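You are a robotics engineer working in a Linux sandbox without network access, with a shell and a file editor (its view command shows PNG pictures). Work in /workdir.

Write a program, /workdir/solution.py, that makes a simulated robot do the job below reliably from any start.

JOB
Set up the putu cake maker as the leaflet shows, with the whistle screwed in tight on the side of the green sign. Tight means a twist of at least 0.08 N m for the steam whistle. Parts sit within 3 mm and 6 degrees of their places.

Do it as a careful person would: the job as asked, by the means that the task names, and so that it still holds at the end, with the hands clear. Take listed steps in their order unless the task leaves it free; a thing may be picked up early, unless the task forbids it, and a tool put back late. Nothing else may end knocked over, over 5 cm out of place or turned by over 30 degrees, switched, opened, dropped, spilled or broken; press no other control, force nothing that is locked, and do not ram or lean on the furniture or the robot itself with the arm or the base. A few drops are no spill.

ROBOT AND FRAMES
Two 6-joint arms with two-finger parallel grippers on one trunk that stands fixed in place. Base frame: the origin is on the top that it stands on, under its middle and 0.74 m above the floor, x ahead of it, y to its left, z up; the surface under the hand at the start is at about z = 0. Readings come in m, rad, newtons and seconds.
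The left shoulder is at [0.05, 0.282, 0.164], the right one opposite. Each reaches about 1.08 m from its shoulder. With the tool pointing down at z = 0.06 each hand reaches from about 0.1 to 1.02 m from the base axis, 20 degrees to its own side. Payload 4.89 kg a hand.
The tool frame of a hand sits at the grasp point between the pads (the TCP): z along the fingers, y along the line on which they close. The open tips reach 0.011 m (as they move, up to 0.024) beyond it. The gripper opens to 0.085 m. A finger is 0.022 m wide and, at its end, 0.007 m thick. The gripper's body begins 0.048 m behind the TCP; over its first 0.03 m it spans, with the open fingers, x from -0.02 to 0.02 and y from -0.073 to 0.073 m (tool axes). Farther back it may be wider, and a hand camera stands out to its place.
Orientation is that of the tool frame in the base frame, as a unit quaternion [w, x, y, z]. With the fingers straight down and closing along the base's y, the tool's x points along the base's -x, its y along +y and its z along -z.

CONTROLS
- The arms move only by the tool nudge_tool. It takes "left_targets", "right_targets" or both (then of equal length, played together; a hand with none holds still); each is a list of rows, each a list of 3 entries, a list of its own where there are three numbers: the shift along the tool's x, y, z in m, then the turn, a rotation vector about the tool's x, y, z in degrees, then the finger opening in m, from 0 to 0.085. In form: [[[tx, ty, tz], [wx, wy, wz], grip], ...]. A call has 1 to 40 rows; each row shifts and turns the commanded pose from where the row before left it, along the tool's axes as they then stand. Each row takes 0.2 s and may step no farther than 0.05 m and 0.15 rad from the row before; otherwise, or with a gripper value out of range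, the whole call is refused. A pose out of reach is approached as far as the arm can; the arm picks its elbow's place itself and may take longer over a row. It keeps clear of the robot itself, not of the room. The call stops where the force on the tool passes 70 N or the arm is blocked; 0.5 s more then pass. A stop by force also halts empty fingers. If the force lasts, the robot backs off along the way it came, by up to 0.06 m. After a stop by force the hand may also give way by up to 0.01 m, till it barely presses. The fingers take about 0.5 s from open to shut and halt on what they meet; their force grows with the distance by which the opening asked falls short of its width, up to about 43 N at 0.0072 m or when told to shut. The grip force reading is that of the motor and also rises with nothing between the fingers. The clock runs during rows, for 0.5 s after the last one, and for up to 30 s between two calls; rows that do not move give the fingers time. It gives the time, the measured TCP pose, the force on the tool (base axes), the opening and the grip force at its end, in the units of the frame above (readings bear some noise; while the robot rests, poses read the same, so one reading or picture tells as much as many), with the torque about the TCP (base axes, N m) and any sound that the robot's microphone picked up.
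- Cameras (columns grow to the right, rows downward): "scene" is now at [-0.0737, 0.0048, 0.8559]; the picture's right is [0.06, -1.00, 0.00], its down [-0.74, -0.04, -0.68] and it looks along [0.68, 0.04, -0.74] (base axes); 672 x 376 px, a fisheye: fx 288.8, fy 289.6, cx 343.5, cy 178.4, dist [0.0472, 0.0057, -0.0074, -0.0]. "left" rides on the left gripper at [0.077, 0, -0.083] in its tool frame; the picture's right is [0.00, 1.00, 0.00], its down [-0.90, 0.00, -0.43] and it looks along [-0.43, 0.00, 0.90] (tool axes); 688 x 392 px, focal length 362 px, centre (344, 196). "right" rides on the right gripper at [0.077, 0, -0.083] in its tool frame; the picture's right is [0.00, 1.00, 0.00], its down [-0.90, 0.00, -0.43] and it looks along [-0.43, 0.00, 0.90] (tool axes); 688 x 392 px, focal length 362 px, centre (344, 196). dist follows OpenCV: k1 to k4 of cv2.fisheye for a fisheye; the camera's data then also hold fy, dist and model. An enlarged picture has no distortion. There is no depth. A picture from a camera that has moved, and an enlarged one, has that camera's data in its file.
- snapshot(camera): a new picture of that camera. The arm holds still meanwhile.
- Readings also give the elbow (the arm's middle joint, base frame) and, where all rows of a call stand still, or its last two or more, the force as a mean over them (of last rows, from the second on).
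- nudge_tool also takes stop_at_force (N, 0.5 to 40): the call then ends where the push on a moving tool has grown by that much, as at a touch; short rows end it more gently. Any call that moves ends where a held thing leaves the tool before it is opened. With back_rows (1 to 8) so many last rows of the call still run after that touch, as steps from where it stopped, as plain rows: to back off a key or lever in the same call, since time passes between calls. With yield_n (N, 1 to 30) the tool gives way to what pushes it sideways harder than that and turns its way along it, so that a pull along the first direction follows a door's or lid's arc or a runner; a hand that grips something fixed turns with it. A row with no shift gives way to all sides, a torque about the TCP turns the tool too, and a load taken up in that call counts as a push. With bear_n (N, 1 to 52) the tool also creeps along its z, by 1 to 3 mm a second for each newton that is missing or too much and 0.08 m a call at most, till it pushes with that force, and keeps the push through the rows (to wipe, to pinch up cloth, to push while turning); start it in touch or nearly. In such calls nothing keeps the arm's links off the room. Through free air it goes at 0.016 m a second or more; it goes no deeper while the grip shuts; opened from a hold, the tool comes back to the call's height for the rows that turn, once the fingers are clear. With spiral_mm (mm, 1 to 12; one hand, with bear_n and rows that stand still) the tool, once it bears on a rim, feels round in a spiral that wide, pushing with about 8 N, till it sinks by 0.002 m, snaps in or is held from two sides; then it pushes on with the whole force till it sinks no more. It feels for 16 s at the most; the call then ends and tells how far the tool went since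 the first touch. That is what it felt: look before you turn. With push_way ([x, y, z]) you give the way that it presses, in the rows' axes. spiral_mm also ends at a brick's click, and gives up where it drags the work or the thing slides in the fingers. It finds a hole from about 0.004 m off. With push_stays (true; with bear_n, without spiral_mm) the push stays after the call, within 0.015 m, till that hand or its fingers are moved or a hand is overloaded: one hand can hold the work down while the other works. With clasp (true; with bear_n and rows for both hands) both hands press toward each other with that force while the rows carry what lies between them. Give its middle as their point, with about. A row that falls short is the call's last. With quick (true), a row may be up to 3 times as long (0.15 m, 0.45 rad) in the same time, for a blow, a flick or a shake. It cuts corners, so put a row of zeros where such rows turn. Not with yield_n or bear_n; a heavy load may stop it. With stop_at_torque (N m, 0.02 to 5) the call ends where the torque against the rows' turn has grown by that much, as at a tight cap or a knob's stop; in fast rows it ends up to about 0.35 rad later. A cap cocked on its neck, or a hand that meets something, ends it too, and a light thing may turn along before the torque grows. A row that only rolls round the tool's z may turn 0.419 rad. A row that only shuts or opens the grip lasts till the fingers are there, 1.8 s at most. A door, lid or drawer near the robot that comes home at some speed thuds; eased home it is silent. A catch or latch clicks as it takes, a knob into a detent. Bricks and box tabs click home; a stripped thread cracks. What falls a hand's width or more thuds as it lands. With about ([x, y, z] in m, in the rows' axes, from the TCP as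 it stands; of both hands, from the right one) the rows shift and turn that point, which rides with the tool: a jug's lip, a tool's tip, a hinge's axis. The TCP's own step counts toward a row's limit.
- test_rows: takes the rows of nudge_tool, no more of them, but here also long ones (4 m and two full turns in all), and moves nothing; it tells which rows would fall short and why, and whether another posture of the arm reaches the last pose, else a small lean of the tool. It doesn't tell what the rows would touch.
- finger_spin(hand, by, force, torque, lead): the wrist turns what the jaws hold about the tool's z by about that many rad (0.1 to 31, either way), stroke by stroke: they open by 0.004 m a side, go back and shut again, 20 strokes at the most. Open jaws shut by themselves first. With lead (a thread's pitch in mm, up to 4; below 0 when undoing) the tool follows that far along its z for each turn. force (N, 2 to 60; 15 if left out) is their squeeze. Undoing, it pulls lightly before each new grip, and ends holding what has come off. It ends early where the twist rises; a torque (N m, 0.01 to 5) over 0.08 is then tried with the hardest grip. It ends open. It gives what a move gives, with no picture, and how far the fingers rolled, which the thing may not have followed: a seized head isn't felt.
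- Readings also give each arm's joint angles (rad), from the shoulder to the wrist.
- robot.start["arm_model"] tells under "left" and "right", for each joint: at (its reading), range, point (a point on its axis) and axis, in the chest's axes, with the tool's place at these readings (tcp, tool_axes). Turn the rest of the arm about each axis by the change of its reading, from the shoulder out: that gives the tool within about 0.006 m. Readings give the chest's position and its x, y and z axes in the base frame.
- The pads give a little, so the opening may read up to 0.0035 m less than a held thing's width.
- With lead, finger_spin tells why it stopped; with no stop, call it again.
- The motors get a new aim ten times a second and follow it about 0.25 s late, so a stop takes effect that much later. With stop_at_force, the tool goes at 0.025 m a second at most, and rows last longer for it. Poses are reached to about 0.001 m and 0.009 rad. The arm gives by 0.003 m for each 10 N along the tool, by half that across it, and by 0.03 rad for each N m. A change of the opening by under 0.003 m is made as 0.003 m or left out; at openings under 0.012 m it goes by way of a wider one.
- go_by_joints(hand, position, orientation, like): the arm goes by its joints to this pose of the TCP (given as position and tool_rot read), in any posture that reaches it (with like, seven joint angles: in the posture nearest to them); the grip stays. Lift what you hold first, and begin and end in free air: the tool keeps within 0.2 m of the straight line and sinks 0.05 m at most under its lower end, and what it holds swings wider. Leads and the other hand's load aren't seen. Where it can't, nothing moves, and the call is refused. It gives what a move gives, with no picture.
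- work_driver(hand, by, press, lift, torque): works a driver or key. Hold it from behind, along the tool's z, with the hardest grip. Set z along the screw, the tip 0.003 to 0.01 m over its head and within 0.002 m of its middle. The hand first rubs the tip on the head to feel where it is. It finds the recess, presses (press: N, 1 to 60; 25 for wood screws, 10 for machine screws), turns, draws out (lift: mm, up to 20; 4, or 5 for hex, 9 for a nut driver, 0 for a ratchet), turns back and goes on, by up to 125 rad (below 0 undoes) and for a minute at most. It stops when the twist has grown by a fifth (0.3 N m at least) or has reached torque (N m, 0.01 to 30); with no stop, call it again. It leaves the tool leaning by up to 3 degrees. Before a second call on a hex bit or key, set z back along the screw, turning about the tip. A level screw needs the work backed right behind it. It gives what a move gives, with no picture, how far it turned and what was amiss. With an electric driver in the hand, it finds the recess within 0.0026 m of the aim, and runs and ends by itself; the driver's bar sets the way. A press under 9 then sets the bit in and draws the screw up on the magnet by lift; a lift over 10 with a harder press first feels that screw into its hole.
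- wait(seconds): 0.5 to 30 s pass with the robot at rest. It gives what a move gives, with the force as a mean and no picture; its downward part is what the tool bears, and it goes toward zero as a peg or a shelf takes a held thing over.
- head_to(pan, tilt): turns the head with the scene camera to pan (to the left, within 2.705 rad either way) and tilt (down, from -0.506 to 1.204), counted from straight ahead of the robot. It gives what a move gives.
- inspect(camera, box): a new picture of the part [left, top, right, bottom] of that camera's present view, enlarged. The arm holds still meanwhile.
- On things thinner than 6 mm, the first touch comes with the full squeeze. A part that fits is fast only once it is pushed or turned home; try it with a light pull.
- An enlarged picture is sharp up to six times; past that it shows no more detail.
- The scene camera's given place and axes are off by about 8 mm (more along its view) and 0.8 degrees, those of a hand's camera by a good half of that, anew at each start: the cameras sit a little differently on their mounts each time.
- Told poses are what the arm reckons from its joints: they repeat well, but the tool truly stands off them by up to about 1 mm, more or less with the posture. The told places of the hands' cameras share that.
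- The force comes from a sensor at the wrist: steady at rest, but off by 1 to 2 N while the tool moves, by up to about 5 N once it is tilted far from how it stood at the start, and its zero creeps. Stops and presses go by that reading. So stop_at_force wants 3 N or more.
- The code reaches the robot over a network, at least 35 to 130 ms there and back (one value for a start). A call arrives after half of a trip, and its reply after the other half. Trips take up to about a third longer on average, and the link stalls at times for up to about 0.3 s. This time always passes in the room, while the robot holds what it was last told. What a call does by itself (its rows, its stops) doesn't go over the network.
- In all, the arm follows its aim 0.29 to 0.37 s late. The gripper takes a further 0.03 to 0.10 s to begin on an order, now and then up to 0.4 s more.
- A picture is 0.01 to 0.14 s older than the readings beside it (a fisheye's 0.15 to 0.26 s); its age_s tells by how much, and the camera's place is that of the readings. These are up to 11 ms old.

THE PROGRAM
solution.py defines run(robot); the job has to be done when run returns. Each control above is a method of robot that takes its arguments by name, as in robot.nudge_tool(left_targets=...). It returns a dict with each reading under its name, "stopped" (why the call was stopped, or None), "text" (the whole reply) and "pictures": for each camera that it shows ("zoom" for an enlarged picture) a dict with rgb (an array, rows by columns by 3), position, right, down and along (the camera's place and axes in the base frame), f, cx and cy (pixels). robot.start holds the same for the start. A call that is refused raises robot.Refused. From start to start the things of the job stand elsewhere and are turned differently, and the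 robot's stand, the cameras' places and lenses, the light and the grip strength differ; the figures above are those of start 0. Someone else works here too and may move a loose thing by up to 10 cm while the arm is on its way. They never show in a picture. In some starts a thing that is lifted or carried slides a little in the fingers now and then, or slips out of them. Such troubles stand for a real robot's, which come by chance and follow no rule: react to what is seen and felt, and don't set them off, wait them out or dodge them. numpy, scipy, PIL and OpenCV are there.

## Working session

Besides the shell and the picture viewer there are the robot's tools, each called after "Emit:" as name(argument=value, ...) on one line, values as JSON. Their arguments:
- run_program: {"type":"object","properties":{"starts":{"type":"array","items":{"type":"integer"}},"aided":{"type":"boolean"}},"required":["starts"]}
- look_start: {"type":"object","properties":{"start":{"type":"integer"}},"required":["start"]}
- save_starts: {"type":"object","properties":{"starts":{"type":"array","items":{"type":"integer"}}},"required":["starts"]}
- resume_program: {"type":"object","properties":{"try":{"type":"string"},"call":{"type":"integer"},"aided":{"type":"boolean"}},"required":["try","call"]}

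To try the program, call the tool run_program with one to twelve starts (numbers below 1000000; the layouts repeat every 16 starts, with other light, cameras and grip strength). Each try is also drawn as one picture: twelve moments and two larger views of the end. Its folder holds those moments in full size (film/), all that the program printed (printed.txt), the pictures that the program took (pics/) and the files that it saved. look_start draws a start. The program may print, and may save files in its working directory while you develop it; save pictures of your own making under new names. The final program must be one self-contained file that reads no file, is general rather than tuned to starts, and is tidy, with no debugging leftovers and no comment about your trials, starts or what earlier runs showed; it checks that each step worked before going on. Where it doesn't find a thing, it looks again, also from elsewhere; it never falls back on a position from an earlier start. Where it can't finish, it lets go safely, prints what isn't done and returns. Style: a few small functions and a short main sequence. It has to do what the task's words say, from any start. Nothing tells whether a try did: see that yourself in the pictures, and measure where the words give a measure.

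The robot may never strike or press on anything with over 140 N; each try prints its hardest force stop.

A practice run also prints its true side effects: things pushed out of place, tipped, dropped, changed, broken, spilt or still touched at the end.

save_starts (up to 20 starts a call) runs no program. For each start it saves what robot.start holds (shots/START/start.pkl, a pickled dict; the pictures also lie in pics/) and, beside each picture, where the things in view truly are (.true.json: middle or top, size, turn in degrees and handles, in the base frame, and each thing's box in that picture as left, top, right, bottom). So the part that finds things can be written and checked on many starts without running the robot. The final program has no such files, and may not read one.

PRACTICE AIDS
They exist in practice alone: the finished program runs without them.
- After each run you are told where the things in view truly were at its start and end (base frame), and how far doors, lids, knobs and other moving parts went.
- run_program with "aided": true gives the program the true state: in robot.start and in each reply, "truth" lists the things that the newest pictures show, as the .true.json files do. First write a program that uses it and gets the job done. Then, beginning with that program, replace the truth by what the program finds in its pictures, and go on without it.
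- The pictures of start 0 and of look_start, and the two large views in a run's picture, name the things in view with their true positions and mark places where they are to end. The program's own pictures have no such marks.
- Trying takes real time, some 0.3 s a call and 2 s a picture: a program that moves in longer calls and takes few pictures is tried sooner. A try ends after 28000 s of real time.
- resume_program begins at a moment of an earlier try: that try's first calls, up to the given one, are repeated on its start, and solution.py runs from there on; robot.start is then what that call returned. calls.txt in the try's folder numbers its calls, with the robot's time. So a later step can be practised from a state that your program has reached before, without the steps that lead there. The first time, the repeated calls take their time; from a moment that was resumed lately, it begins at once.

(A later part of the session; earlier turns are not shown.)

```bash
cd /workdir && cat src/a_geometry* src/b_shapes* src/c_view*
```

```text
"""Sets up the putu cake maker: lid, whistle, four nozzles, four strainers, four moulds.

Things are found by fitting the outlines of their known shapes to the hand cameras' pictures.
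Lengths are in m, except in the drawings of the shapes, which are in mm. Poses are 4 x 4 matrices.
"""
from contextlib import suppress
from copy import copy
from dataclasses import dataclass
from functools import cached_property, lru_cache, partial
from heapq import heapify, heappop, heappush
from itertools import chain, islice, product

import cv2
import numpy as np
from scipy.spatial import ConvexHull
from scipy.spatial.transform import Rotation

MM, DEG = 0.001, np.pi / 180
X, Y, Z = np.eye(3)
norm, inverse = np.linalg.norm, np.linalg.inv


class Trouble(Exception):
    """A step didn't work."""


class Defeat(Exception):
    """The job can't be finished."""


# ---------------------------------------------------------------- geometry

def unit(v):
    return np.asarray(v, float) / max(norm(v), 1e-12)


def pose(at=(0, 0, 0), turn=(0, 0, 0)):
    """The pose with this place and this rotation vector."""
    T = np.eye(4)
    T[:3, :3], T[:3, 3] = cv2.Rodrigues(np.array(turn, float))[0], at
    return T


def spins(count):
    """Equal turns about z, all the way round."""
    return np.array([pose(turn=2 * np.pi * k / count * Z) for k in range(count)])


def carried(T, points):
    return np.asarray(points) @ T[:3, :3].T + T[:3, 3]


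def shifted(T, by):
    return pose(by) @ T


def turned(T, turn, about):
    """T after a turn (a rotation vector in the base frame) about a point."""
    return pose(about, turn) @ pose(-np.asarray(about)) @ T


def turn_of(T):
    return Rotation.from_matrix(T[..., :3, :3]).as_rotvec()


def apart(A, B):
    """The distance and the angle between poses."""
    return norm(A[..., :3, 3] - B[..., :3, 3], axis=-1), norm(turn_of(inverse(A) @ B), axis=-1)


def angle(a, b):
    return np.arccos(np.clip(unit(a) @ unit(b), -1, 1))


def lean(a, b):
    """The shortest turn that takes direction a to direction b."""
    axis = np.cross(a, b)
    return (unit(axis) if norm(axis) > 1e-9 else X) * angle(a, b)


def level(bearing):
    return np.array([np.cos(bearing), np.sin(bearing), 0])


def heading(v):
    return np.arctan2(v[..., 1], v[..., 0])


def grid(*axes):
    return np.stack(np.meshgrid(*axes, indexing="ij"), -1).reshape(-1, len(axes)).astype(float)


def nearest_on_rays(eye, points, places):
    """For each ray from a point to the eye and each place: how far along it and how far off the place lies."""
    rays = (eye - points) / norm(eye - points, axis=1, keepdims=True)
    offsets = places - points[:, None]
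    along = np.clip((offsets * rays[:, None]).sum(-1), 0, norm(eye - points, axis=1, keepdims=True))
    return along, norm(offsets - along[..., None] * rays[:, None], axis=-1)


def by_cost(costs, surcharge):
    """Yields the index and the whole cost of each option, cheapest first.

    Surcharges are worked out only as far as needed."""
    queue = [(cost, k, False) for k, cost in enumerate(costs) if cost < np.inf]
    heapify(queue)
    while queue:
        cost, k, final = heappop(queue)
        if final:
            yield k, cost
        elif (more := surcharge(k)) < np.inf:
            heappush(queue, (cost + more, k, True))


# ---------------------------------------------------------------- shapes

def line(a, b, spacing):
    """An edge, drawn in mm: points on a straight line, and the stretch of the line that each stands for."""
    a, b = np.asarray(a, float), np.asarray(b, float)
    count = max(1, round(norm(b - a) / spacing))
    return (a + np.outer((np.arange(count) + 0.5) / count, b - a)) * MM, np.tile(b - a, (count, 1)) * MM / count


def ring(radius, z, x=0, y=0):
    """An edge, drawn in mm: points on a level circle, and the stretch of the circle that each stands for."""
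    out = np.array([level(a) for a in np.linspace(0, 2 * np.pi, int(10 + 1.8 * radius), endpoint=False)])
    return (radius * out + [x, y, z]) * MM, np.cross(Z, out) * 2 * np.pi * radius * MM / len(out)


def rings(*pairs):
    return [ring(radius, z) for radius, z in pairs]


def loop(corners, spacing):
    return [line(a, b, spacing) for a, b in zip(corners, np.roll(corners, 1, 0))]


def rectangle(xs, ys, z, spacing):
    return loop(grid(xs, ys, [z])[[0, 1, 3, 2]], spacing)


class Block:
    """A convex solid, given by its corners (mm)."""

    def __init__(self, corners, spacing=12):
        corners = np.array(corners, float)
        self.planes = np.unique(ConvexHull(corners * MM).equations.round(7), axis=0)
        points = MM * grid(*[np.linspace(a, b, int((b - a) / spacing) + 2)
                             for a, b in zip(corners.min(0), corners.max(0))])
        self.skin = np.r_[corners * MM, points[np.abs(self.distance(points)) < 0.15 * spacing * MM]]

    def heights(self, points):
        return points @ self.planes[:, :3].T + self.planes[:, 3]

    def distance(self, points):
        return self.heights(points).max(-1)

    def hides(self, eye, points):
        near, far = self.heights(eye) + 0.3 * MM, self.heights(points) + 0.3 * MM
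        crossing = near / np.where(near == far, 1e-9, near - far)
        enters = np.where(near > 0, np.where(far < 0, crossing, 1), 0).max(1)
        return enters < np.where((near <= 0) & (far > 0), crossing, 1).min(1)

    def flanks(self, eye):
        return []


def box(xs, ys, zs, spacing=12):
    return Block(grid(xs, ys, zs), spacing)


class Turned:
    """A round solid, given by the (radius, height) corners of its section (mm)."""
    CELL, PAD = 0.25, 8

    def __init__(self, *section):
        section = np.array(section, float)
        self.walls = list(zip(section, np.roll(section, -1, 0)))
        self.skin = np.concatenate([ring(r, z)[0][::2] for r, z in section])
        self.middle = (section[:, 1].min() + section[:, 1].max()) / 2 * MM * Z
        self.radius = norm(self.skin - self.middle, axis=1).max()
        self.origin = np.array([0, section[:, 1].min() - self.PAD])
        cells = np.round((section - self.origin) / self.CELL).astype(np.int32)
        solid = np.zeros(cells.max(0)[::-1] + int(self.PAD / self.CELL), np.uint8)
        cv2.fillPoly(solid, [cells], 1)
        outside, inside = (cv2.distanceTransform(m, cv2.DIST_L2, 0) for m in (1 - solid, solid))
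        self.table = outside - np.maximum(inside - 1, 0)

    def distance(self, points):
        flat = np.stack([np.hypot(points[..., 0], points[..., 1]), points[..., 2]], -1)
        cell = (flat / MM - self.origin) / self.CELL
        near = np.clip(np.round(cell), 0, np.array(self.table.shape[::-1]) - 1).astype(int)
        beyond = np.maximum(norm(cell - near, axis=-1) - 1, 0)
        return (self.table[near[..., 1], near[..., 0]] + beyond) * self.CELL * MM

    def hides(self, eye, points):
        along, off = nearest_on_rays(eye, points, self.middle[None])
        hidden = off[:, 0] < self.radius
        starts, along = points[hidden], along[hidden]
        first = np.maximum(along - self.radius, 0.8 * MM)
        steps = first + (along + self.radius - first) * np.linspace(0, 1, 24) ** 1.5
        rays = (eye - starts) / norm(eye - starts, axis=1, keepdims=True)
        hidden[hidden] = self.distance(starts[:, None] + steps[..., None] * rays[:, None]).min(1) < -0.1 * MM
        return hidden

    def flanks(self, eye):
        """The straight lines along which the walls turn away from the eye."""
        lines = []
        for (r0, z0), (r1, z1) in self.walls:
            if z1 - z0 > 4 and r0 > 0:
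                cosine = (r0 + (r1 - r0) * (eye[2] / MM - z0) / (z1 - z0)) / max(norm(eye[:2]) / MM, 1e-6)
                for side in (-1, 1) if abs(cosine) < 1 else ():
                    out = level(heading(eye) + side * np.arccos(cosine))
                    lines.append(line(r0 * out + z0 * Z, r1 * out + z1 * Z, 2))
        return lines


class Rods:
    """Rods with round ends, each given by two points and a radius (m), as chains of balls."""

    def __init__(self, *rods):
        chains = [np.linspace([*a, r], [*b, r], int(1.5 * norm(np.subtract(a, b)) / r) + 2) for a, b, r in rods]
        self.centres, self.radii = np.concatenate(chains)[:, :3], np.concatenate(chains)[:, 3]

    @property
    def skin(self):
        return np.concatenate([self.centres + np.outer(self.radii, way) for way in (X, Y, Z, -X, -Y, -Z)])

    def distance(self, points):
        return (norm(points[..., None, :] - self.centres, axis=-1) - self.radii).min(-1)

    def hides(self, eye, points):
        return (nearest_on_rays(eye, points, self.centres)[1] < self.radii).any(1)


class Moved:
    """A solid, shifted (m)."""

    def __init__(self, solid, by):
        self.solid, self.by, self.skin = solid, by, solid.skin + by

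    def distance(self, points):
        return self.solid.distance(points - self.by)

    def hides(self, eye, points):
        return self.solid.hides(eye - self.by, points - self.by)

    def flanks(self, eye):
        return [(points + self.by, along) for points, along in self.solid.flanks(eye - self.by)]


# Tints are ranges of the logarithm of red over blue.
BLUE, GREY, BAMBOO, BRASS, MIXED = (-4, -0.25), (-0.25, 0.28), (0.2, 0.95), (0.55, 4), (-4, 4)


class Shape:
    """Solids, the edges on them that show in a picture, and their tint."""

    def __init__(self, name, solids, edges=(), tint=GREY):
        self.name, self.solids, self.edges, self.tint = name, solids, list(edges), tint
        self.skin = np.concatenate([solid.skin for solid in solids])
        self.middle = (self.skin.min(0) + self.skin.max(0)) / 2
        self.radius = norm(self.skin - self.middle, axis=1).max()
        self.core = self.middle + 0.85 * (np.random.default_rng(0).choice(self.skin, 40) - self.middle)


@dataclass(eq=False)
class Thing:
    """A shape at a pose. The score tells how well it fitted the pictures."""
    shape: Shape
    pose: np.ndarray
    score: float = 0.0

    @property
    def middle(self):
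        return carried(self.pose, self.shape.middle)

    @property
    def axis(self):
        return self.pose[:3, 2]

    @property
    def skin(self):
        return carried(self.pose, self.shape.skin)

    def local(self, points):
        return (points - self.pose[:3, 3]) @ self.pose[:3, :3]

    def distance(self, points):
        local = self.local(points)
        return np.min([solid.distance(local) for solid in self.shape.solids], 0)

    def hides(self, eye, points):
        hidden = nearest_on_rays(eye, points, self.middle[None])[1][:, 0] < self.shape.radius + MM
        if hidden.any():
            eye, points = self.local(eye), self.local(points[hidden])
            hidden[hidden] = np.any([solid.hides(eye, points) for solid in self.shape.solids], 0)
        return hidden

    def outline(self, eye):
        """Points on the edges that face the eye, and their stretches."""
        edges = self.shape.edges + [f for solid in self.shape.solids for f in solid.flanks(self.local(eye))]
        points, along = (np.concatenate(column) for column in zip(*edges))
        points, along = carried(self.pose, points), along @ self.pose[:3, :3].T
        seen = ~self.hides(eye, points)
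        return points[seen], along[seen]


def lathed(name, tint, section, edges):
    return Shape(name, [Turned(*section)], rings(*edges), tint)


# The lid's origin is the middle of its top face and the boiler's the middle of its rim.
# The whistle's hole and the green sign are on their side of -y. The other origins lie at the foot.
HOLES, WHISTLE_HOLE, KNOB = (-106, -44, 44, 106), -40, 4
LID = Shape("lid", [box((-137, 137), (-57, 57), (-3, 0)), box((-131, 131), (-51, 51), (-13, -3)),
                    Moved(Turned((0, 0), (11, 0), (11, 19), (8, 22), (0, 22)), KNOB * MM * Y)],
            rectangle((-137, 137), (-57, 57), 0, 7) + [ring(8, 0, x) for x in HOLES]
            + [ring(5, 0, 0, WHISTLE_HOLE), ring(11, 0, 0, KNOB), ring(11, 19, 0, KNOB)])
BOILER = Shape("boiler", [solid for s in (-1, 1) for solid in (
    box((-135, 135), (52.5 * s, 55 * s), (-75, 0)), box((132.5 * s, 135 * s), (-55, 55), (-75, 0)),
    box((135 * s, 153 * s), (-25, 25), (-26, -14)))] + [box((-135, 135), (-55, 55), (-75, -72), 30)],
    rectangle((-135, 135), (-55, 55), 0, 10) + rectangle((-132.5, 132.5), (-52.5, 52.5), 0, 10)
    + rectangle((-135, 135), (-55, 55), -72, 14) + [line((x, y, -70), (x, y, -4), 10)
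                                                    for x, y in grid((-135, 135), (-55, 55))])
NOZZLE = lathed("nozzle", GREY,
                [(0, 0), (5.5, 0), (7.5, 2), (7.5, 14), (14, 14), (14, 17), (22.5, 28.5), (22.5, 39),
                 (21.5, 39), (19.5, 37), (19.5, 28), (0, 28)],
                [(5.5, 0), (7.5, 2), (14, 14), (22.5, 28.5), (22.5, 39), (19.5, 37), (19.5, 28), (5, 28)])
STRAINER = lathed("strainer", BRASS, [(0, 0), (18.5, 0), (18.5, 2), (13.5, 2), (13.5, 20), (11.5, 22), (0, 22)],
                  [(12, 0), (18.5, 0), (18.5, 2), (13.5, 2), (13.5, 20), (11.5, 22)])
MOULD = lathed("mould", BAMBOO, [(14, 0), (18.4, 0), (19, 0.6), (19, 59.4), (18.4, 60), (14, 60)],
               [(14, 0), (19, 0.6), (19, 59.4), (14, 60)])
WHISTLE = lathed("whistle", BRASS,
                 [(0, 0), (4.5, 0), (4.5, 9), (8, 9), (8, 39), (8.5, 39), (9.5, 40), (9.5, 54), (8.5, 55),
                  (8, 55), (8, 57), (6, 59), (0, 59)],
                 [(4.5, 0), (8, 9), (9.5, 40), (9.5, 54), (8, 57), (4, 59)])
PLATE = box((-430, 430), (-170, 170), (0, 12), 40)
BOARD = Shape("board", [PLATE, box((-221, -189), (-131, 131), (12, 28)), box((294, 326), (-56, -24), (12, 28))],
              rectangle((-430, 430), (-170, 170), 12, 30) + rectangle((-221, -189), (-131, 131), 28, 12)
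              + rectangle((294, 326), (-56, -24), 28, 8) + [ring(8.5, 28, -205, y) for y in (-114, -38, 38, 114)], BLUE)
LEAFLET = Shape("leaflet", [Block([(x, y, z) for x in (-210, 210) for y, z in ((-97, 0), (0, 266), (97, 0))], 40)],
                loop(np.array([(-210, -97, 0), (210, -97, 0), (210, 0, 266), (-210, 0, 266)]), 14))
TABLE = Thing(Shape("table", [box((-100, 740), (-760, 620), (-100, 0), 400)]), pose())
MAST = Thing(Shape("mast", [Rods((0 * Z, 0.9 * Z, 0.04)), box((-50, 85), (-35, 35), (0, 110), 30)]), pose())
PARTS = WHISTLE, NOZZLE, STRAINER, MOULD
RESTS = {LID: (), WHISTLE: (87,), NOZZLE: (61,), STRAINER: (75,), MOULD: ()}
TILTS = {WHISTLE: (0, 87), NOZZLE: (0, 22, 42, 61, 180), STRAINER: (0, 35, 75, 180), MOULD: (0, 90)}


def assembled(seats):
    """The shape of the closed boiler with parts in these seats, in the lid's frame."""
    solids, edges = LID.solids + [Moved(solid, -3 * MM * Z) for solid in BOILER.solids], list(LID.edges)
    for seat in seats:
        solids += [Moved(solid, seat.place) for solid in seat.shape.solids]
        edges += [(points + seat.place, along) for points, along in seat.shape.edges]
    return Shape("maker", solids, edges, MIXED)


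def tip(opening):
    """How far the finger tips reach beyond the TCP."""
    return np.sqrt((57.5 * MM) ** 2 - (opening / 2 - 5.5 * MM) ** 2) - 33 * MM


def on_fingers(opening, *drawings):
    """Each drawing on both fingers. It is drawn with y outward from the pad's face and z from its tip."""
    return [np.add(points, [0, opening / 2 / MM, tip(opening) / MM]) * [1, s, 1] for points in drawings for s in (-1, 1)]


def pads(opening):
    corners = [(s * x, y, z) for s in (-1, 1) for y in (0, 6.7) for x, z in ((8, 0), (11, -3), (11, -37.4))]
    edges = [[(10.9, y, -36), (10.9, y, -6)] for y in (0, 1.55, 6.65)] + [
        [(-10.9, 0, -36), (-10.9, 0, -6)], [(10, 2, -2), (10, 6, -2)], [(10.9, 0.5, -37.4), (10.9, 6, -37.4)],
        [(-7, 0, -0.1), (7, 0, -0.1)], [(-9, 0, -37.4), (9, 0, -37.4)], [(-2, 1.55, -37.4), (9, 1.55, -37.4)]]
    return Shape("pads", [Block(c, 5) for c in on_fingers(opening, corners)],
                 [line(a, b, 1) for a, b in on_fingers(opening, *edges)])


@lru_cache(maxsize=None)
def hand(opening):
    """The gripper and its camera, in the tool frame."""
    back = [(x, y, z) for x in (-8, 8) for y, z in ((6, -7), (11, -7), (15, -13), (18, -40), (6, -40))]
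    links = [(x, y, z) for x in (-20, 20) for y, z in ((1, -39), (17, -37), (32, -47), (32, -60), (1, -60))]
    return Shape("hand", pads(opening).solids + [Block(c, 8) for c in on_fingers(opening, back, links)]
                 + [box((-20, 20), (-70, 70), (-100, -48)), box((-38, 38), (-38, 38), (-150, -78), 20),
                    box((38, 104), (-28, 28), (-130, -72), 15)])


# ---------------------------------------------------------------- pictures

def sample(image, pixels):
    """The image's values between its pixels; zero outside of it."""
    at = np.ascontiguousarray(pixels, np.float32).reshape(len(pixels), -1, 2)
    return cv2.remap(image, at, None, cv2.INTER_LINEAR).reshape(pixels.shape[:-1] + image.shape[2:])


def edginess(slopes, across):
    """How steeply the colours change in this direction, and how much that is like an edge (0 to 1)."""
    (xx, xy, yy), (nx, ny) = np.moveaxis(slopes, -1, 0), np.moveaxis(across, -1, 0)
    steep, faint = np.maximum(xx * nx * nx + 2 * xy * nx * ny + yy * ny * ny, 0), 3.0
    return np.sqrt(steep), np.maximum(4 * steep - 3 * (xx + yy), 0) / (xx + yy + faint ** 2)


class View:
    """A picture, the pose of the camera that took it, and the things that may stand in its way."""
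    BEARINGS = np.arange(12) * np.pi / 12

    def __init__(self, rgb, camera, f, centre, covers=(), known=()):
        self.rgb, self.camera, self.f, self.centre = rgb, camera, f, np.array(centre)
        self.eye, self.size, self.covers, self.known = camera[:3, 3], np.array(rgb.shape[1::-1]), list(covers), known
        smooth = cv2.GaussianBlur(rgb.astype(np.float32), (0, 0), 0.7)
        dx, dy = (cv2.Sobel(smooth, -1, *order, scale=1 / 8) for order in ((1, 0), (0, 1)))
        self.warmth = np.log((smooth[..., 0] + 8) / (smooth[..., 2] + 8))
        self.slopes = np.dstack([(dx * dx).mean(2), (dx * dy).mean(2), (dy * dy).mean(2)])
        for thing in known:
            points, along = thing.outline(self.eye)
            ends = np.stack([self.pixels(points + s * along) for s in (-0.5, 0.5)], 1)[self.shows(points)]
            cv2.polylines(self.slopes, np.int32(ends.round()), False, 0, int(2 + 3 * MM * self.scale(thing.middle)))

    def among(self, things):
        view = copy(self)
        view.covers = self.covers + list(things)
        return view

    def besides(self, things):
        """The view without the edges that these things account for."""
        return View(self.rgb, self.camera, self.f, self.centre, self.covers + things, things)

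    def reduced(self, factor):
        factor = min(factor, 1)
        rgb = cv2.resize(self.rgb, None, fx=factor, fy=factor, interpolation=cv2.INTER_AREA)
        return View(rgb, self.camera, self.f * factor, (self.centre + 0.5) * factor - 0.5, self.covers, self.known)

    def pixels(self, points):
        local = (points - self.eye) @ self.camera[:3, :3]
        return self.centre + self.f * local[..., :2] / np.maximum(local[..., 2:], 1e-3)

    def on_level(self, pixels, height):
        """The points at this height that these pixels show."""
        rays = np.insert((pixels - self.centre) / self.f, 2, 1, -1) @ self.camera[:3, :3].T
        return self.eye + rays * (height - self.eye[2]) / np.minimum(rays[..., 2:], -1e-3)

    def scale(self, point):
        """Pixels per m at this point."""
        return self.f / max((point - self.eye) @ self.camera[:3, 2], 0.05)

    def shows(self, points, but=None):
        at = self.pixels(points)
        shown = ((at > 2) & (at < self.size - 3)).all(1)
        nearer = points + 3 * MM * (self.eye - points) / norm(self.eye - points, axis=1, keepdims=True)
        for cover in self.covers:
            if cover.shape is not but:
                shown[shown] = ~cover.hides(self.eye, nearer[shown])
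        return shown

    def colours(self, points):
        return sample(self.rgb, self.pixels(points)).astype(float)

    def across(self, points, along):
        """The direction across each edge, in the picture."""
        step = self.pixels(points + 0.1 * along) - self.pixels(points)
        return step[:, ::-1] * [-1, 1] / np.maximum(norm(step, axis=1, keepdims=True), 1e-9)

    def outline(self, thing):
        """The points of the thing's outline that show, the directions across it, and how nearly that is enough."""
        points, along = thing.outline(self.eye)
        shown, lengths = self.shows(points), norm(along, axis=1)
        enough = min(lengths[shown].sum() / np.clip(0.4 * lengths.sum(), 0.01, 0.22), 1)
        return points[shown], self.across(points[shown], along[shown]), enough

    def nearest_edges(self, points, across, reach):
        """For each point, how many pixels off the picture's edge lies, and how clear that edge is."""
        steps = np.linspace(-1, 1, 2 * int(min(1.5 * reach + 2, 24)) + 1) * (1.5 * reach + 2)
        at = self.pixels(points)[:, None] + steps[:, None] * across[:, None]
        steep, clear = edginess(sample(self.slopes, at), across[:, None])
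        before, here, after = steep[:, :-2], steep[:, 1:-1], steep[:, 2:]
        clear = clear[:, 1:-1] * ((here > before) & (here >= after))
        off = steps[1:-1] + (steps[1] - steps[0]) * np.clip(
            (after - before) / np.maximum(4 * here - 2 * before - 2 * after, 1e-9), -0.5, 0.5)
        best = np.arange(len(points)), (clear * np.sqrt(here) * np.exp(-(off / reach) ** 2)).argmax(1)
        return off[best], clear[best]

    @cached_property
    def edge_maps(self):
        """For each of the bearings, where edges lie across it."""
        return np.float32([edginess(self.slopes, np.float32(level(a)[:2]))[1] for a in self.BEARINGS])

    @cached_property
    def wide_edge_maps(self):
        wide = np.array([cv2.GaussianBlur(cv2.dilate(m, np.ones((2, 2))), (3, 3), 0) for m in self.edge_maps])
        wide[:, [0, -1]] = wide[:, :, [0, -1]] = 0
        return wide

    def tinted(self, tint):
        """Where the picture has this tint."""
        return np.float32((self.warmth > tint[0]) & (self.warmth < tint[1]))

    def cells(self, points, shifts):
        """The row and the column in which each point lies after each shift."""
        x, y, z = (np.float32(shifts @ axis)[:, None] + np.float32((points - self.eye) @ axis)
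                   for axis in self.camera[:3, :3].T)
        z = np.float32(self.f) / np.maximum(z, 0.01)
        u, v = (np.clip(a * z + np.float32(c + 1), 0, int(n) - 1).astype(np.int32)
                for a, c, n in zip((x, y), self.centre, self.size))
        return v, u

    def matches(self, thing, shifts):
        """Roughly how well the thing's outline and tint fit, for each of these shifts."""
        points, along = thing.outline(self.eye)
        points, along = (a[np.linspace(0, len(a) - 1, 80).astype(int)] for a in (points, along))
        maps = np.round(heading(self.across(points, along)) / self.BEARINGS[1]).astype(int) % len(self.BEARINGS)
        tinted = self.tinted(thing.shape.tint)[self.cells(carried(thing.pose, thing.shape.core[:16]), shifts)]
        return self.wide_edge_maps[(maps, *self.cells(points, shifts))].mean(1) * np.minimum(tinted.mean(1) / 0.6, 1)

    def ground(self, pixels):
        """The points just above the board, or the lid, that these pixels show."""
        points = self.on_level(pixels, 13 * MM)
        for lid in [thing for thing in self.known if LID.solids[0] in thing.shape.solids]:
            above = self.on_level(pixels, lid.pose[2, 3] + MM)
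            points = np.where(LID.solids[0].distance(lid.local(above))[:, None] < 10 * MM, above, points)
        return points

    def strange_places(self):
        """Places on the table where strong edges run all ways, as around a small part. The clearest comes first."""
        columns, lines = (np.arange(1, n, 3) for n in self.size)
        ground = self.ground(grid(columns, lines))
        plain = self.shows(ground, but=BOARD) & (TABLE.distance(ground * [1, 1, 0]) < MM)
        plain = cv2.resize(np.uint8(plain).reshape(len(columns), -1).T, self.size, interpolation=cv2.INTER_NEAREST)
        strong = np.minimum((self.slopes[..., 0] + self.slopes[..., 2]) / 12 ** 2, 1) * cv2.erode(plain, np.ones((7, 7)))
        blur = 12 * MM * self.scale(self.on_level(self.centre, 0))
        near = np.array([cv2.GaussianBlur(m * strong, (0, 0), blur) for m in self.edge_maps])
        mixed = np.sqrt(near * np.roll(near, len(near) // 2, 0)).mean(0)
        peaks = np.argwhere((mixed == cv2.dilate(mixed, np.ones((int(4 * blur),) * 2))) & (mixed > 0.022))
        return self.ground(np.float64(peaks[np.argsort(-mixed[tuple(peaks.T)]), ::-1]))


def rated(views, thing):
    """The thing, scored by the share of its outline that lies on edges.

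    It scores less if little of it is in view, or if it has the wrong tint."""
    found, tinted, most = [np.zeros(20)], [np.zeros(1)], 0
    for view in views:
        points, across, enough = view.outline(thing)
        core = carried(thing.pose, thing.shape.core)
        if len(points) > 7:
            width = max(1.0, 0.3 * MM * view.scale(thing.middle))
            off, clear = view.nearest_edges(points, across, width)
            found, most = found + [clear * np.exp(-(off / width) ** 2 / 2)], max(most, enough)
            tinted.append(sample(view.tinted(thing.shape.tint), view.pixels(core))[view.shows(core)])
    score = np.concatenate(found).mean() * most * min(1, np.concatenate(tinted).mean() / 0.45)
    return Thing(thing.shape, thing.pose, score)


def refine(views, thing, reach, shift, turn, rounds=8):
    """The thing, moved till its outline lies on the pictures' edges.

    Edges are taken from as far as reach at first. The pose is expected to be off by about shift and turn."""
    moved, stiffness = np.zeros(6), 1 / np.square(np.r_[shift * np.ones(3), turn * np.ones(3)])
    for k in range(rounds):
        A, b = np.diag(stiffness), -moved * stiffness
        for view in views:
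            points, across, _ = view.outline(thing)
            if len(points) > 7:
                first = max(reach * view.scale(thing.middle), 1.2)
                width = first * (1.2 / first) ** min(1, k / (rounds - 3))
                off, clear = view.nearest_edges(points, across, width)
                slope = np.stack([((view.pixels(points + 1e-5 * e) - view.pixels(points)) * across).sum(1)
                                  for e in (X, Y, Z)], 1) / 1e-5
                J = np.c_[slope, np.cross(points - thing.middle, slope)]
                weight = clear / (1 + (1.5 * off / width) ** 2) ** 2 / width ** 2
                A, b = A + J.T * weight @ J, b + J.T @ (weight * off)
        step = np.linalg.solve(A, b)
        thing, moved = Thing(thing.shape, shifted(turned(thing.pose, step[3:], thing.middle), step[:3])), moved + step
    return rated(views, thing)


def best(things):
    return max(things, key=lambda thing: thing.score)


def search(views, guesses, shifts, step, shift, turn, tries):
    """The best fit that comes of trying each guess at each of the shifts, which lie a step apart."""
    coarse = [view.reduced(2 / step / view.scale(guesses[0].middle)) for view in views]
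    scores = np.array([sum(view.matches(guess, shifts) for view in coarse) for guess in guesses])
    fits, least = [], 0.6 * scores.max()
    while len(fits) < tries and (not fits or scores.max() > least):
        k, at = np.unravel_index(scores.argmax(), scores.shape)
        scores[k, norm(shifts - shifts[at], axis=1) < 2.5 * step] = 0
        guess = Thing(guesses[k].shape, shifted(guesses[k].pose, shifts[at]))
        fits.append(refine(views, guess, 1.2 * step, shift, turn, 10))
    return best(fits)


def track(view, guesses, shifts, step, shift, turn):
    """The best fit of a thing that is most likely still as first guessed."""
    return best([refine([view], guesses[0], step, shift, turn), search([view], guesses, shifts, step, shift, turn, 2)])


def around(reach, step):
    """Level shifts, as far as this."""
    steps = np.arange(-reach, reach + step / 2, step)
    shifts = grid(steps, steps, [0])
    return shifts[norm(shifts, axis=1) < reach + step / 2]


def polish(view, part):
    """The best fit that comes of jogging the part's pose and refining it again."""
    for _ in range(3):
        jogs = [turned(part.pose, s * 9 * DEG * part.pose[:3, k], part.middle) for k in (0, 1) for s in (-1, 1)]
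        jogs += [shifted(part.pose, s * 0.02 * (view.eye - part.middle)) for s in (-1, 1)]
        better = best(refine([view], Thing(part.shape, jog), 2.5 * MM, 5 * MM, 0.2) for jog in jogs)
        if better.score < part.score + 0.02:
            break
        part = better
    return part


def identify(view, place, shapes=PARTS, reach=0.04):
    """The small part that best fits the picture near this place on the ground, however it stands or lies."""
    fits, ray = [], (view.eye - place) / (view.eye - place)[2]
    for shape in shapes:
        turns = [spin @ pose(turn=tilt * DEG * Y) for tilt in TILTS[shape] for spin in spins(16 if tilt % 180 else 1)]
        guesses = [Thing(shape, turn @ pose(-shape.middle)) for turn in turns]
        guesses = [Thing(shape, shifted(g.pose, place - g.skin[:, 2].min() * ray)) for g in guesses]
        upright, other = (search([view], some, around(reach, 2 * MM), 2 * MM, 5 * MM, 0.2, tries)
                          for some, tries in ((guesses[:1], 2), (guesses[1:], 3)))
        fits.append(other if other.score > upright.score + 0.05 else upright)
    return polish(view, best(fits))
```

```bash
cd /workdir && cat src/d_arm* src/e_bench* src/f_survey*
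```

```text
# ---------------------------------------------------------------- arms

DOWN, OPEN = pose(turn=np.pi * Y), 0.085


class Arm:
    """One arm: its readings, its links, its moves and its camera."""

    def __init__(self, robot, side):
        self.robot, self.side, self.sign = robot, side, 1 if side == "left" else -1
        self.base = np.add(robot.start["arm_model"][side]["point"][0], robot.start["chest position"])
        self.home = pose((0.36, 0.286 * self.sign, 0.58), 15 * DEG * Y) @ DOWN
        self.opening, self.load, self.grip, self.limit = OPEN, None, 0, np.pi
        self.read(robot.start)
        told = robot.start["pictures"][side]
        camera = pose(told["position"], turn_of(np.c_[told["right"], told["down"], told["along"]]))
        self.mount = inverse(self.tool) @ camera

    def read(self, reply):
        w, *xyz = reply[f"{self.side}_tool_rot"]
        self.tool = pose(reply[f"{self.side}_position"], Rotation.from_quat([*xyz, w]).as_rotvec())
        self.width, self.force = reply[f"{self.side}_grip_width"], np.array(reply[f"{self.side}_ft_force"])
        return reply["stopped"]

    @property
    def held(self):
        return Thing(self.load.shape, self.tool @ self.load.pose)

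    def swing(self, tool):
        """How far outward the arm swings at its base for this pose of the tool."""
        out = carried(tool, -0.242 * Z) - self.base
        return self.sign * heading(out) + np.arcsin(0.134 / max(norm(out[:2]), 0.134))

    def free_swing(self, thing):
        """How far outward the arm can swing before its shoulder meets the thing."""
        return next((swing - 2 * DEG for swing in np.arange(-60, 180, 2) * DEG
                     if thing.distance(self.base + 0.158 * level(self.sign * (swing - np.pi / 2))) < 0.066), np.pi)

    def posture(self, tool):
        """The links and the wrist's roll for this pose of the tool; no links if it is out of reach."""
        along = tool[:3, 2]
        wrist = tool[:3, 3] - 0.242 * along
        left = level(self.sign * self.swing(tool) + np.pi / 2)
        inward, link = -self.sign * left, unit(np.cross(along, left))
        bend = wrist - 0.1 * link
        span = bend - 0.134 * inward - self.base
        roll = np.arctan2(tool[:3, 1] @ link, -tool[:3, 0] @ link)
        if norm((wrist - self.base)[:2]) < 0.17 or not 0.2 < norm(span) < 0.805 or self.swing(tool) > self.limit:
            return None, roll
        first = (0.425 ** 2 - 0.392 ** 2 + span @ span) / (2 * norm(span))
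        elbow = self.base + first * unit(span) + np.sqrt(0.425 ** 2 - first ** 2) * unit(np.cross(span, left))
        return Rods((self.base - 0.1 * Z, self.base, 0.07), (self.base, self.base + 0.158 * inward, 0.056),
                    (self.base + 0.138 * inward, elbow + 0.138 * inward, 0.055),
                    (elbow + 0.14 * inward, elbow + 0.02 * inward, 0.06), (elbow, self.base + span, 0.045),
                    (self.base + span, bend, 0.048), (bend, wrist, 0.048), (wrist, wrist + 0.08 * along, 0.048)), roll

    def burden(self, tool, opening, load=None):
        """The hand and its load, with the tool at this pose."""
        return [Thing(hand(round(opening, 3)), tool)] + ([Thing(load.shape, tool @ load.pose)] if load else [])

    def body(self, tool):
        """The hand, its load and the links, with the tool at this pose."""
        links = self.posture(tool)[0]
        return self.burden(tool, self.width, self.load) + ([Thing(Shape("arm", [links]), pose())] if links else [])

    def strain(self, tool):
        """How far the tool is out of the range where the arm works with ease."""
        wrist = tool[..., :2, 3] - 0.242 * tool[..., :2, 2]
        return 3 * np.maximum(np.abs(norm(wrist - self.base[:2], axis=-1) - 0.42) - 0.08, 0)

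    def stance(self, tool):
        """The tool's place, lean and yaw, with the yaw counted the way round that the wrist can go."""
        tilt, bearing = lean(-Z, tool[:3, 2]), heading(tool[:3, 3] - 0.242 * tool[:3, 2] - self.base)
        yaw, guess = heading(-(pose(turn=-tilt) @ tool)[:3, 0]), bearing - self.posture(tool)[1]
        return np.r_[tool[:3, 3], tilt, guess + (yaw - guess + np.pi) % (2 * np.pi) - np.pi]

    def glide(self, *poses, step=0.04):
        """Poses at short steps along straight lines, from just after the first of these to the last."""
        stances, path = [self.stance(T) for T in poses], []
        for a, b in zip(stances, stances[1:]):
            change = b - a
            count = int(max(norm(change[:3]) / step, (norm(change[3:6]) + abs(change[6])) / 0.13)) + 1
            path += [pose(s[:3], s[3:6]) @ pose(turn=s[6] * Z) @ DOWN for s in np.linspace(a, b, count + 1)[1:]]
        return path

    def rows(self, path):
        steps = [inverse(a) @ b for a, b in zip([self.tool] + path, path)]
        return [[step[:3, 3].tolist(), (turn_of(step) / DEG).tolist(), float(self.opening)] for step in steps]

    def reaches(self, path):
        sparse = path[::-1][::len(path) // 40 + 1][::-1]
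        try:
            reply = self.robot.test_rows(**{f"{self.side}_targets": self.rows(sparse)})
        except self.robot.Refused:
            return False
        return "every row is in reach" in reply["text"]

    def nudge(self, rows, **options):
        return self.read(self.robot.nudge_tool(**{f"{self.side}_targets": rows}, **options))

    def follow(self, path):
        """Runs along the path and comes to rest."""
        rows = self.rows(path + path[-1:])
        for first in range(0, len(rows), 40):
            if stopped := self.nudge(rows[first:first + 40]):
                raise Trouble(f"the {self.side} arm was stopped: {stopped}")

    def move(self, goal, step=0.04):
        self.follow(self.glide(self.tool, goal, step=step))

    def feel(self, goal, step, force):
        """Moves to the goal, but stops at a touch. Returns why it stopped, if it did."""
        return self.nudge(self.rows(self.glide(self.tool, goal, step=step)), stop_at_force=force)

    def wiggle(self, way):
        """Presses lightly this way and feels round till the load sinks."""
        self.nudge(self.rows([self.tool]), bear_n=8, spiral_mm=3, push_way=(way @ self.tool[:3, :3]).tolist())

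    def spin(self):
        """Gives what is between the fingers one turn inward. Returns whether it has come tight."""
        reply = self.robot.finger_spin(hand=self.side, by=2 * np.pi, force=20, torque=0.13, lead=1.5)
        return "torque asked for" in (self.read(reply) or "")

    def set_fingers(self, opening):
        self.opening = min(max(opening, 0), OPEN)
        self.nudge([[[0, 0, 0], [0, 0, 0], float(self.opening)]] * 2)

    def picture(self, about=None, size=None):
        """What the camera sees: all of it, or enlarged to show this much around a point."""
        camera = self.tool @ self.mount
        if about is None:
            taken = self.robot.snapshot(camera=self.side)["pictures"][self.side]
        else:
            x, y, z = carried(inverse(camera), about)
            frame = np.array([688, 392])
            half = frame / 2 * np.clip(362 * size / z / frame[1], 1 / 6, 1)
            middle = np.clip(frame / 2 + 362 * np.array([x, y]) / z, half, frame - half)
            corners = np.r_[middle - half, middle + half].round().astype(int).tolist()
            taken = self.robot.inspect(camera=self.side, box=corners)["pictures"]["zoom"]
        whole, *rest = self.body(self.tool)
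        covers = [Thing(Shape("fingers", whole.shape.solids[:6]), self.tool)] + rest
        return View(taken["rgb"], camera, taken["f"], (taken["cx"] - 0.5, taken["cy"] - 0.5), covers)

    def calibrate(self):
        """Finds where the camera truly sits on its mount, from how it sees the finger pads."""
        self.set_fingers(0.045)
        view = self.picture(carried(self.tool, 12 * MM * Z), 0.075)
        view.covers = []
        across = np.arange(-14, 14, 0.8)
        shifts = grid(across, across, np.arange(-24, 24, 2)) * MM @ view.camera[:3, :3].T
        seen = search([view], [Thing(pads(self.width), self.tool)], shifts, 0.8 * MM, 12 * MM, 0.01, 6)
        self.set_fingers(OPEN)
        if seen.score < 0.6:
            raise Trouble(f"the {self.side} finger pads don't show clearly")
        self.mount = inverse(seen.pose) @ view.camera


# ---------------------------------------------------------------- moving among things

def between(a, b, wide=0.04):
    """The gap between two things, as long as it isn't wide."""
    gaps = [wide]
    if norm(a.middle - b.middle) < a.shape.radius + b.shape.radius + wide:
        for skin, other in (a.skin, b), (b.skin, a):
            near = skin[norm(skin - other.middle, axis=1) < other.shape.radius + wide]
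            gaps.append(other.distance(near).min(initial=wide))
    return min(gaps)


def clearance(arm, obstacles, opening, load, tool):
    """How far the arm stays clear with its tool at this pose; below zero where it can't be."""
    links, roll = arm.posture(tool)
    if links is None or abs(roll) > 2.95:
        return -1
    burden, obstacles = arm.burden(tool, opening, load), obstacles + [MAST]
    gap = 5 * (min((t.distance(links.centres) - links.radii).min() for t in obstacles + burden[1:]) - 6 * MM)
    return gap if gap < 0 else min(gap, *(between(a, b) for a in burden for b in obstacles + [TABLE]))


class Bench:
    """The things on the table, as last seen, and the two arms among them."""
    ATTITUDES = np.array([pose(turn=tilt * DEG * way[:3, 0]) @ spin @ DOWN for tilt in (0, 25, 50)
                          for way in spins(8 if tilt else 1) for spin in spins(8)])

    def __init__(self, robot):
        self.arms = [Arm(robot, "left"), Arm(robot, "right")]
        self.things, self.maker, self.filled = [], None, []
        self.mishaps, self.dice = 0, np.random.default_rng(0)

    def varied(self, costs):
        """The costs, jumbled after mishaps so that the next try goes another way."""
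        return costs + 0.4 * self.mishaps * self.dice.random(len(costs))

    def all(self, *shapes):
        return [thing for thing in self.things if thing.shape in shapes]

    def set_filled(self, seats):
        """Takes note of which seats on the lid hold their parts."""
        self.filled, self.maker.shape = seats, assembled(seats)
        for arm in self.arms:
            arm.limit = arm.free_swing(self.maker)

    def holder(self):
        return next((arm for arm in self.arms if arm.load), None)

    def other(self, arm):
        return self.arms[arm is self.arms[0]]

    def without(self, thing):
        return [other for other in self.things if other is not thing]

    def obstacles(self, arm, but=None):
        """What the arm has to keep clear of once the other arm is at home."""
        other = self.other(arm)
        return self.without(but) + other.body(other.home)

    def routes(self, arm, goal):
        """Ways to the goal, in legs: up, across and down."""
        low = [min(t.skin[:, 2].min() for t in arm.burden(T, arm.opening, arm.load)) for T in (arm.tool, goal)]
        direct = [0] if norm((goal - arm.tool)[:2, 3]) < 0.03 else []
        for hub, height in product((None, 0.3, 0.45), direct + [0.11, 0.15, 0.2, 0.25, 0.31]):
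            first, last = (shifted(T, max(height - z, 0) * Z) for T, z in zip((arm.tool, goal), low))
            via = [shifted(DOWN, [hub, (first[1, 3] + last[1, 3]) / 2, max(first[2, 3], last[2, 3])])] if hub else []
            yield [(arm.tool, first), (first, *via, last), (last, goal)]

    def travel(self, arm, goal):
        """Takes the arm to the goal by the first route that is clear. The other arm makes way."""
        other = self.other(arm)
        if goal is not arm.home:
            self.park(other)
        gap = partial(clearance, arm, self.things + other.body(other.tool), max(arm.width, arm.opening), arm.load)
        ends = (arm.tool, min(gap(arm.tool), 15 * MM) - 3 * MM), (goal, max(min(gap(goal), 15 * MM) - 3 * MM, MM))

        def clear(tool):
            """Near its ends, the route may come as close to things as they do."""
            return gap(tool) > min(20 * MM, *(need + 0.15 * norm((tool - end)[:2, 3]) for end, need in ends))

        for route in self.routes(arm, goal):
            legs = [arm.glide(*leg) for leg in route]
            path = [T for leg in legs for T in leg + leg[-1:] * (len(leg) > 1)]
            if all(map(clear, path)) and arm.reaches(path):
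                return arm.follow(path)
        raise Trouble(f"the {arm.side} arm has no clear way")

    def park(self, arm):
        if apart(arm.tool, arm.home)[0] > 0.02:
            self.travel(arm, arm.home)

    def face(self, point, distance, side=Z):
        """Brings a camera to look at the point from about that side. Returns its arm."""
        options, costs = list(product(self.arms, self.ATTITUDES)), []
        for k, (arm, attitude) in enumerate(options):
            camera = attitude @ arm.mount
            tool = shifted(attitude, point - carried(camera, distance * Z))
            options[k] = arm, tool
            costs.append(3 * angle(-camera[:3, 2], side) + 0.4 * apart(tool, DOWN)[1] + arm.strain(tool) + bool(arm.load))

        def surcharge(k):
            arm, tool = options[k]
            covers = self.things + arm.burden(tool, arm.width, arm.load)[1:] + [MAST]
            eye = (tool @ arm.mount)[:3, 3]
            hidden = any(t.hides(eye, point[None] + 0.04 * unit(eye - point))[0] for t in covers)
            return np.inf if hidden or clearance(arm, self.obstacles(arm), OPEN, arm.load, tool) < 0.03 else 0

        for k, _ in islice(by_cost(self.varied(np.array(costs)), surcharge), 6):
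            with suppress(Trouble):
                self.travel(*options[k])
                return options[k][0]
        raise Trouble("no camera gets a view")

    def picture(self, arm, about=None, size=None):
        other = self.other(arm)
        return arm.picture(about, size).among(other.body(other.tool))


# ---------------------------------------------------------------- finding things

FOUND = 0.37
SPOTS = np.insert([(0.2, -0.15), (0.38, 0.22), (0.38, -0.4), (0.42, -0.1), (0.2, 0.2), (0.22, -0.42), (0.55, -0.4),
                   (0.4, 0.45), (0.1, -0.05), (0.4, -0.62)], 2, 0, 1)
# How high a large thing's origin is, how it may be turned (degrees), and its range in x and in y.
WHERE = {BOARD: ([0], range(-105, -74), (0.2, 0.5), (-0.4, 0.2)),
         LEAFLET: ([0], range(-110, -69, 2), (0.5, 0.8), (-0.5, 0.5)),
         LID: ([0.024], range(0, 180, 4), (0.05, 0.65), (-0.55, 0.4)),
         BOILER: ([0.087], range(0, 180, 4), (0.05, 0.6), (-0.55, 0.4))}


def find_large(bench, views, shape, heights, yaws, xs, ys):
    """Finds a large thing that stands about level. Adds views from elsewhere as long as it doesn't show."""
    middle, give = [np.mean(xs), np.mean(ys), heights[0]], np.array([1, 1, 1 if heights[0] else 0.01])
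    others = [thing for thing in bench.things if thing.shape is not shape]
    guesses = [Thing(shape, pose(middle, yaw * DEG * Z)) for yaw in yaws]
    shifts = grid(np.arange(*xs, 8 * MM), np.arange(*ys, 8 * MM), heights) - middle
    for spot in SPOTS[:7]:
        if len(views) > 1:
            thing = search([view.besides(others) for view in views], guesses, shifts, 8 * MM,
                           12 * MM * give, 0.05 * give[[2, 2, 0]], 8)
            if thing.score > 0.4:
                return thing
        views.append(bench.picture(bench.face(spot, 0.55)))
    raise Trouble(f"the {shape.name} isn't in sight")


def find_again(bench, view, thing):
    """Finds a large thing that has been moved or has fallen."""
    (x, y, z), yaw, views = thing.pose[:3, 3], heading(thing.pose[:3, 0]) / DEG, [view]
    heights, turn = ([0.024, 0.06, 0.097], 90) if thing.shape is LID else ([z], 24)
    thing.pose = find_large(bench, views, thing.shape, heights, yaw + np.arange(-turn, turn, 4),
                            (x - 0.14, x + 0.14), (y - 0.14, y + 0.14)).pose
    if thing.shape is LID:
        turn_to_hole(views, thing)


def turn_to_hole(views, lid):
    """Gives the lid the one of its two turns that has the whistle's hole where the pictures show a dark spot."""
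    def darkness(turn):
        rim, middle = (carried(turn, ring(radius, 0, 0, WHISTLE_HOLE)[0]) for radius in (9, 2))
        return sum(np.log((np.median(view.colours(rim)) + 8) / (np.median(view.colours(middle)) + 8))
                   for view in views if view.shows(rim).all())
    lid.pose = max(lid.pose @ spins(2), key=darkness)


def turn_to_sign(bench, boiler):
    """Looks at the boiler's long walls till the green sign shows, and gives it the turn that agrees."""
    wall = grid(np.arange(-75, 76, 3), [-55], np.arange(-52, -20, 2)) * MM
    for slope in (0.6, 0.6, 1.0, 1.0):
        sign = carried(boiler.pose, wall)
        arm = bench.face(sign.mean(0) + 0.03 * Z, 0.35, Z - slope * boiler.pose[:3, 1])
        view = bench.picture(arm).among(bench.things)
        red, green, blue = view.colours(sign).T
        if np.mean((green > 1.15 * np.maximum(red, blue) + 3) & view.shows(sign)) > 0.2:
            return
        boiler.pose = boiler.pose @ pose(turn=np.pi * Z)
    raise Trouble("the green sign isn't in sight")


def measure(bench, boiler):
    """Fits the boiler's pose closely, as the lid will hide it."""
    arm = bench.face(boiler.pose[:3, 3], 0.3)
    views = [bench.picture(arm, carried(boiler.pose, x * X), 0.16).among(bench.without(boiler)) for x in (-0.08, 0.08)]
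    fit = best(refine(views, Thing(BOILER, shifted(boiler.pose, z * MM * Z)), 3 * MM, 5 * MM, 0.03) for z in (-3, 0, 3))
    if fit.score < FOUND:
        raise Trouble("the boiler is no longer where it was")
    boiler.pose = fit.pose


def gone(bench, view, thing):
    """Whether the view shows the thing's place without the thing."""
    view = view.among(bench.without(thing))
    return view.outline(thing)[2] == 1 and refine([view], thing, 2 * MM, 2 * MM, 0.03).score < FOUND


def scan(bench, spot, side=Z):
    """Looks down at a spot and brings up to date which small parts lie around it."""
    arm = bench.face(spot, 0.48, side)
    whole, tried = bench.picture(arm), []
    feet = np.array([arm.base for arm in bench.arms] + [MAST.middle])

    def within(place, reach):
        return norm((place - spot)[:2]) < reach and norm((place - feet)[:, :2], axis=1).min() > 0.105

    for part in bench.all(*PARTS):
        if within(part.middle, 0.25) and gone(bench, whole, part):
            if not recheck(bench, bench.picture(arm, part.middle, 0.14), part):
                bench.things.remove(part)
    while len(tried) < 16:
        fresh = [place for place in whole.besides(bench.things).strange_places()
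                 if within(place, 0.3) and all(norm(place - old) > 0.025 for old in tried)]
        if not fresh:
            return
        tried.append(fresh[0])
        view = bench.picture(arm, fresh[0] + 0.02 * unit(whole.eye - fresh[0]), 0.14)
        part = identify(view.besides(bench.things), fresh[0])
        if part.score > FOUND and within(part.middle, 0.35) and all(between(part, old) > -4 * MM for old in bench.all(*PARTS)):
            bench.things.append(part)


def look_again(bench, spot):
    """Brings up to date what is known of all things around a spot."""
    view = bench.picture(bench.face(spot, 0.48))
    for thing in [bench.maker, *bench.all(LID)]:
        if gone(bench, view, thing):
            find_again(bench, view, thing)
    scan(bench, spot)


def survey(bench):
    """Finds everything on the table."""
    bench.things, views = [], [bench.picture(arm) for arm in bench.arms]
    views.append(bench.picture(bench.face(SPOTS[0], 0.55)))
    for shape, where in WHERE.items():
        bench.things.append(find_large(bench, views, shape, *where))
    board, _, lid, boiler = bench.things
    turn_to_hole(views, lid)
    for x in (0.28, 0, -0.28):
        scan(bench, carried(board.pose, [x, 0.03, 0]))
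    turn_to_sign(bench, boiler)
    bench.maker = boiler


def recheck(bench, view, thing, reach=15 * MM):
    """Fits the thing's pose anew. Returns whether the thing is still about there."""
    view = view.among(bench.without(thing))
    step = max(2 * MM, thing.shape.radius / 60)
    fit = track(view, [thing], around(reach, step), step, 4 * MM, 0.1 if thing.shape in PARTS else 0.02)
    if thing.shape in PARTS and fit.score < 0.5:
        place = view.on_level(view.pixels(thing.middle), thing.skin[:, 2].min())
        fit = best([polish(view, fit), identify(view, place, [thing.shape], 0.03)])
    if fit.score > FOUND:
        thing.pose, thing.score = fit.pose, fit.score
    return fit.score > FOUND
```

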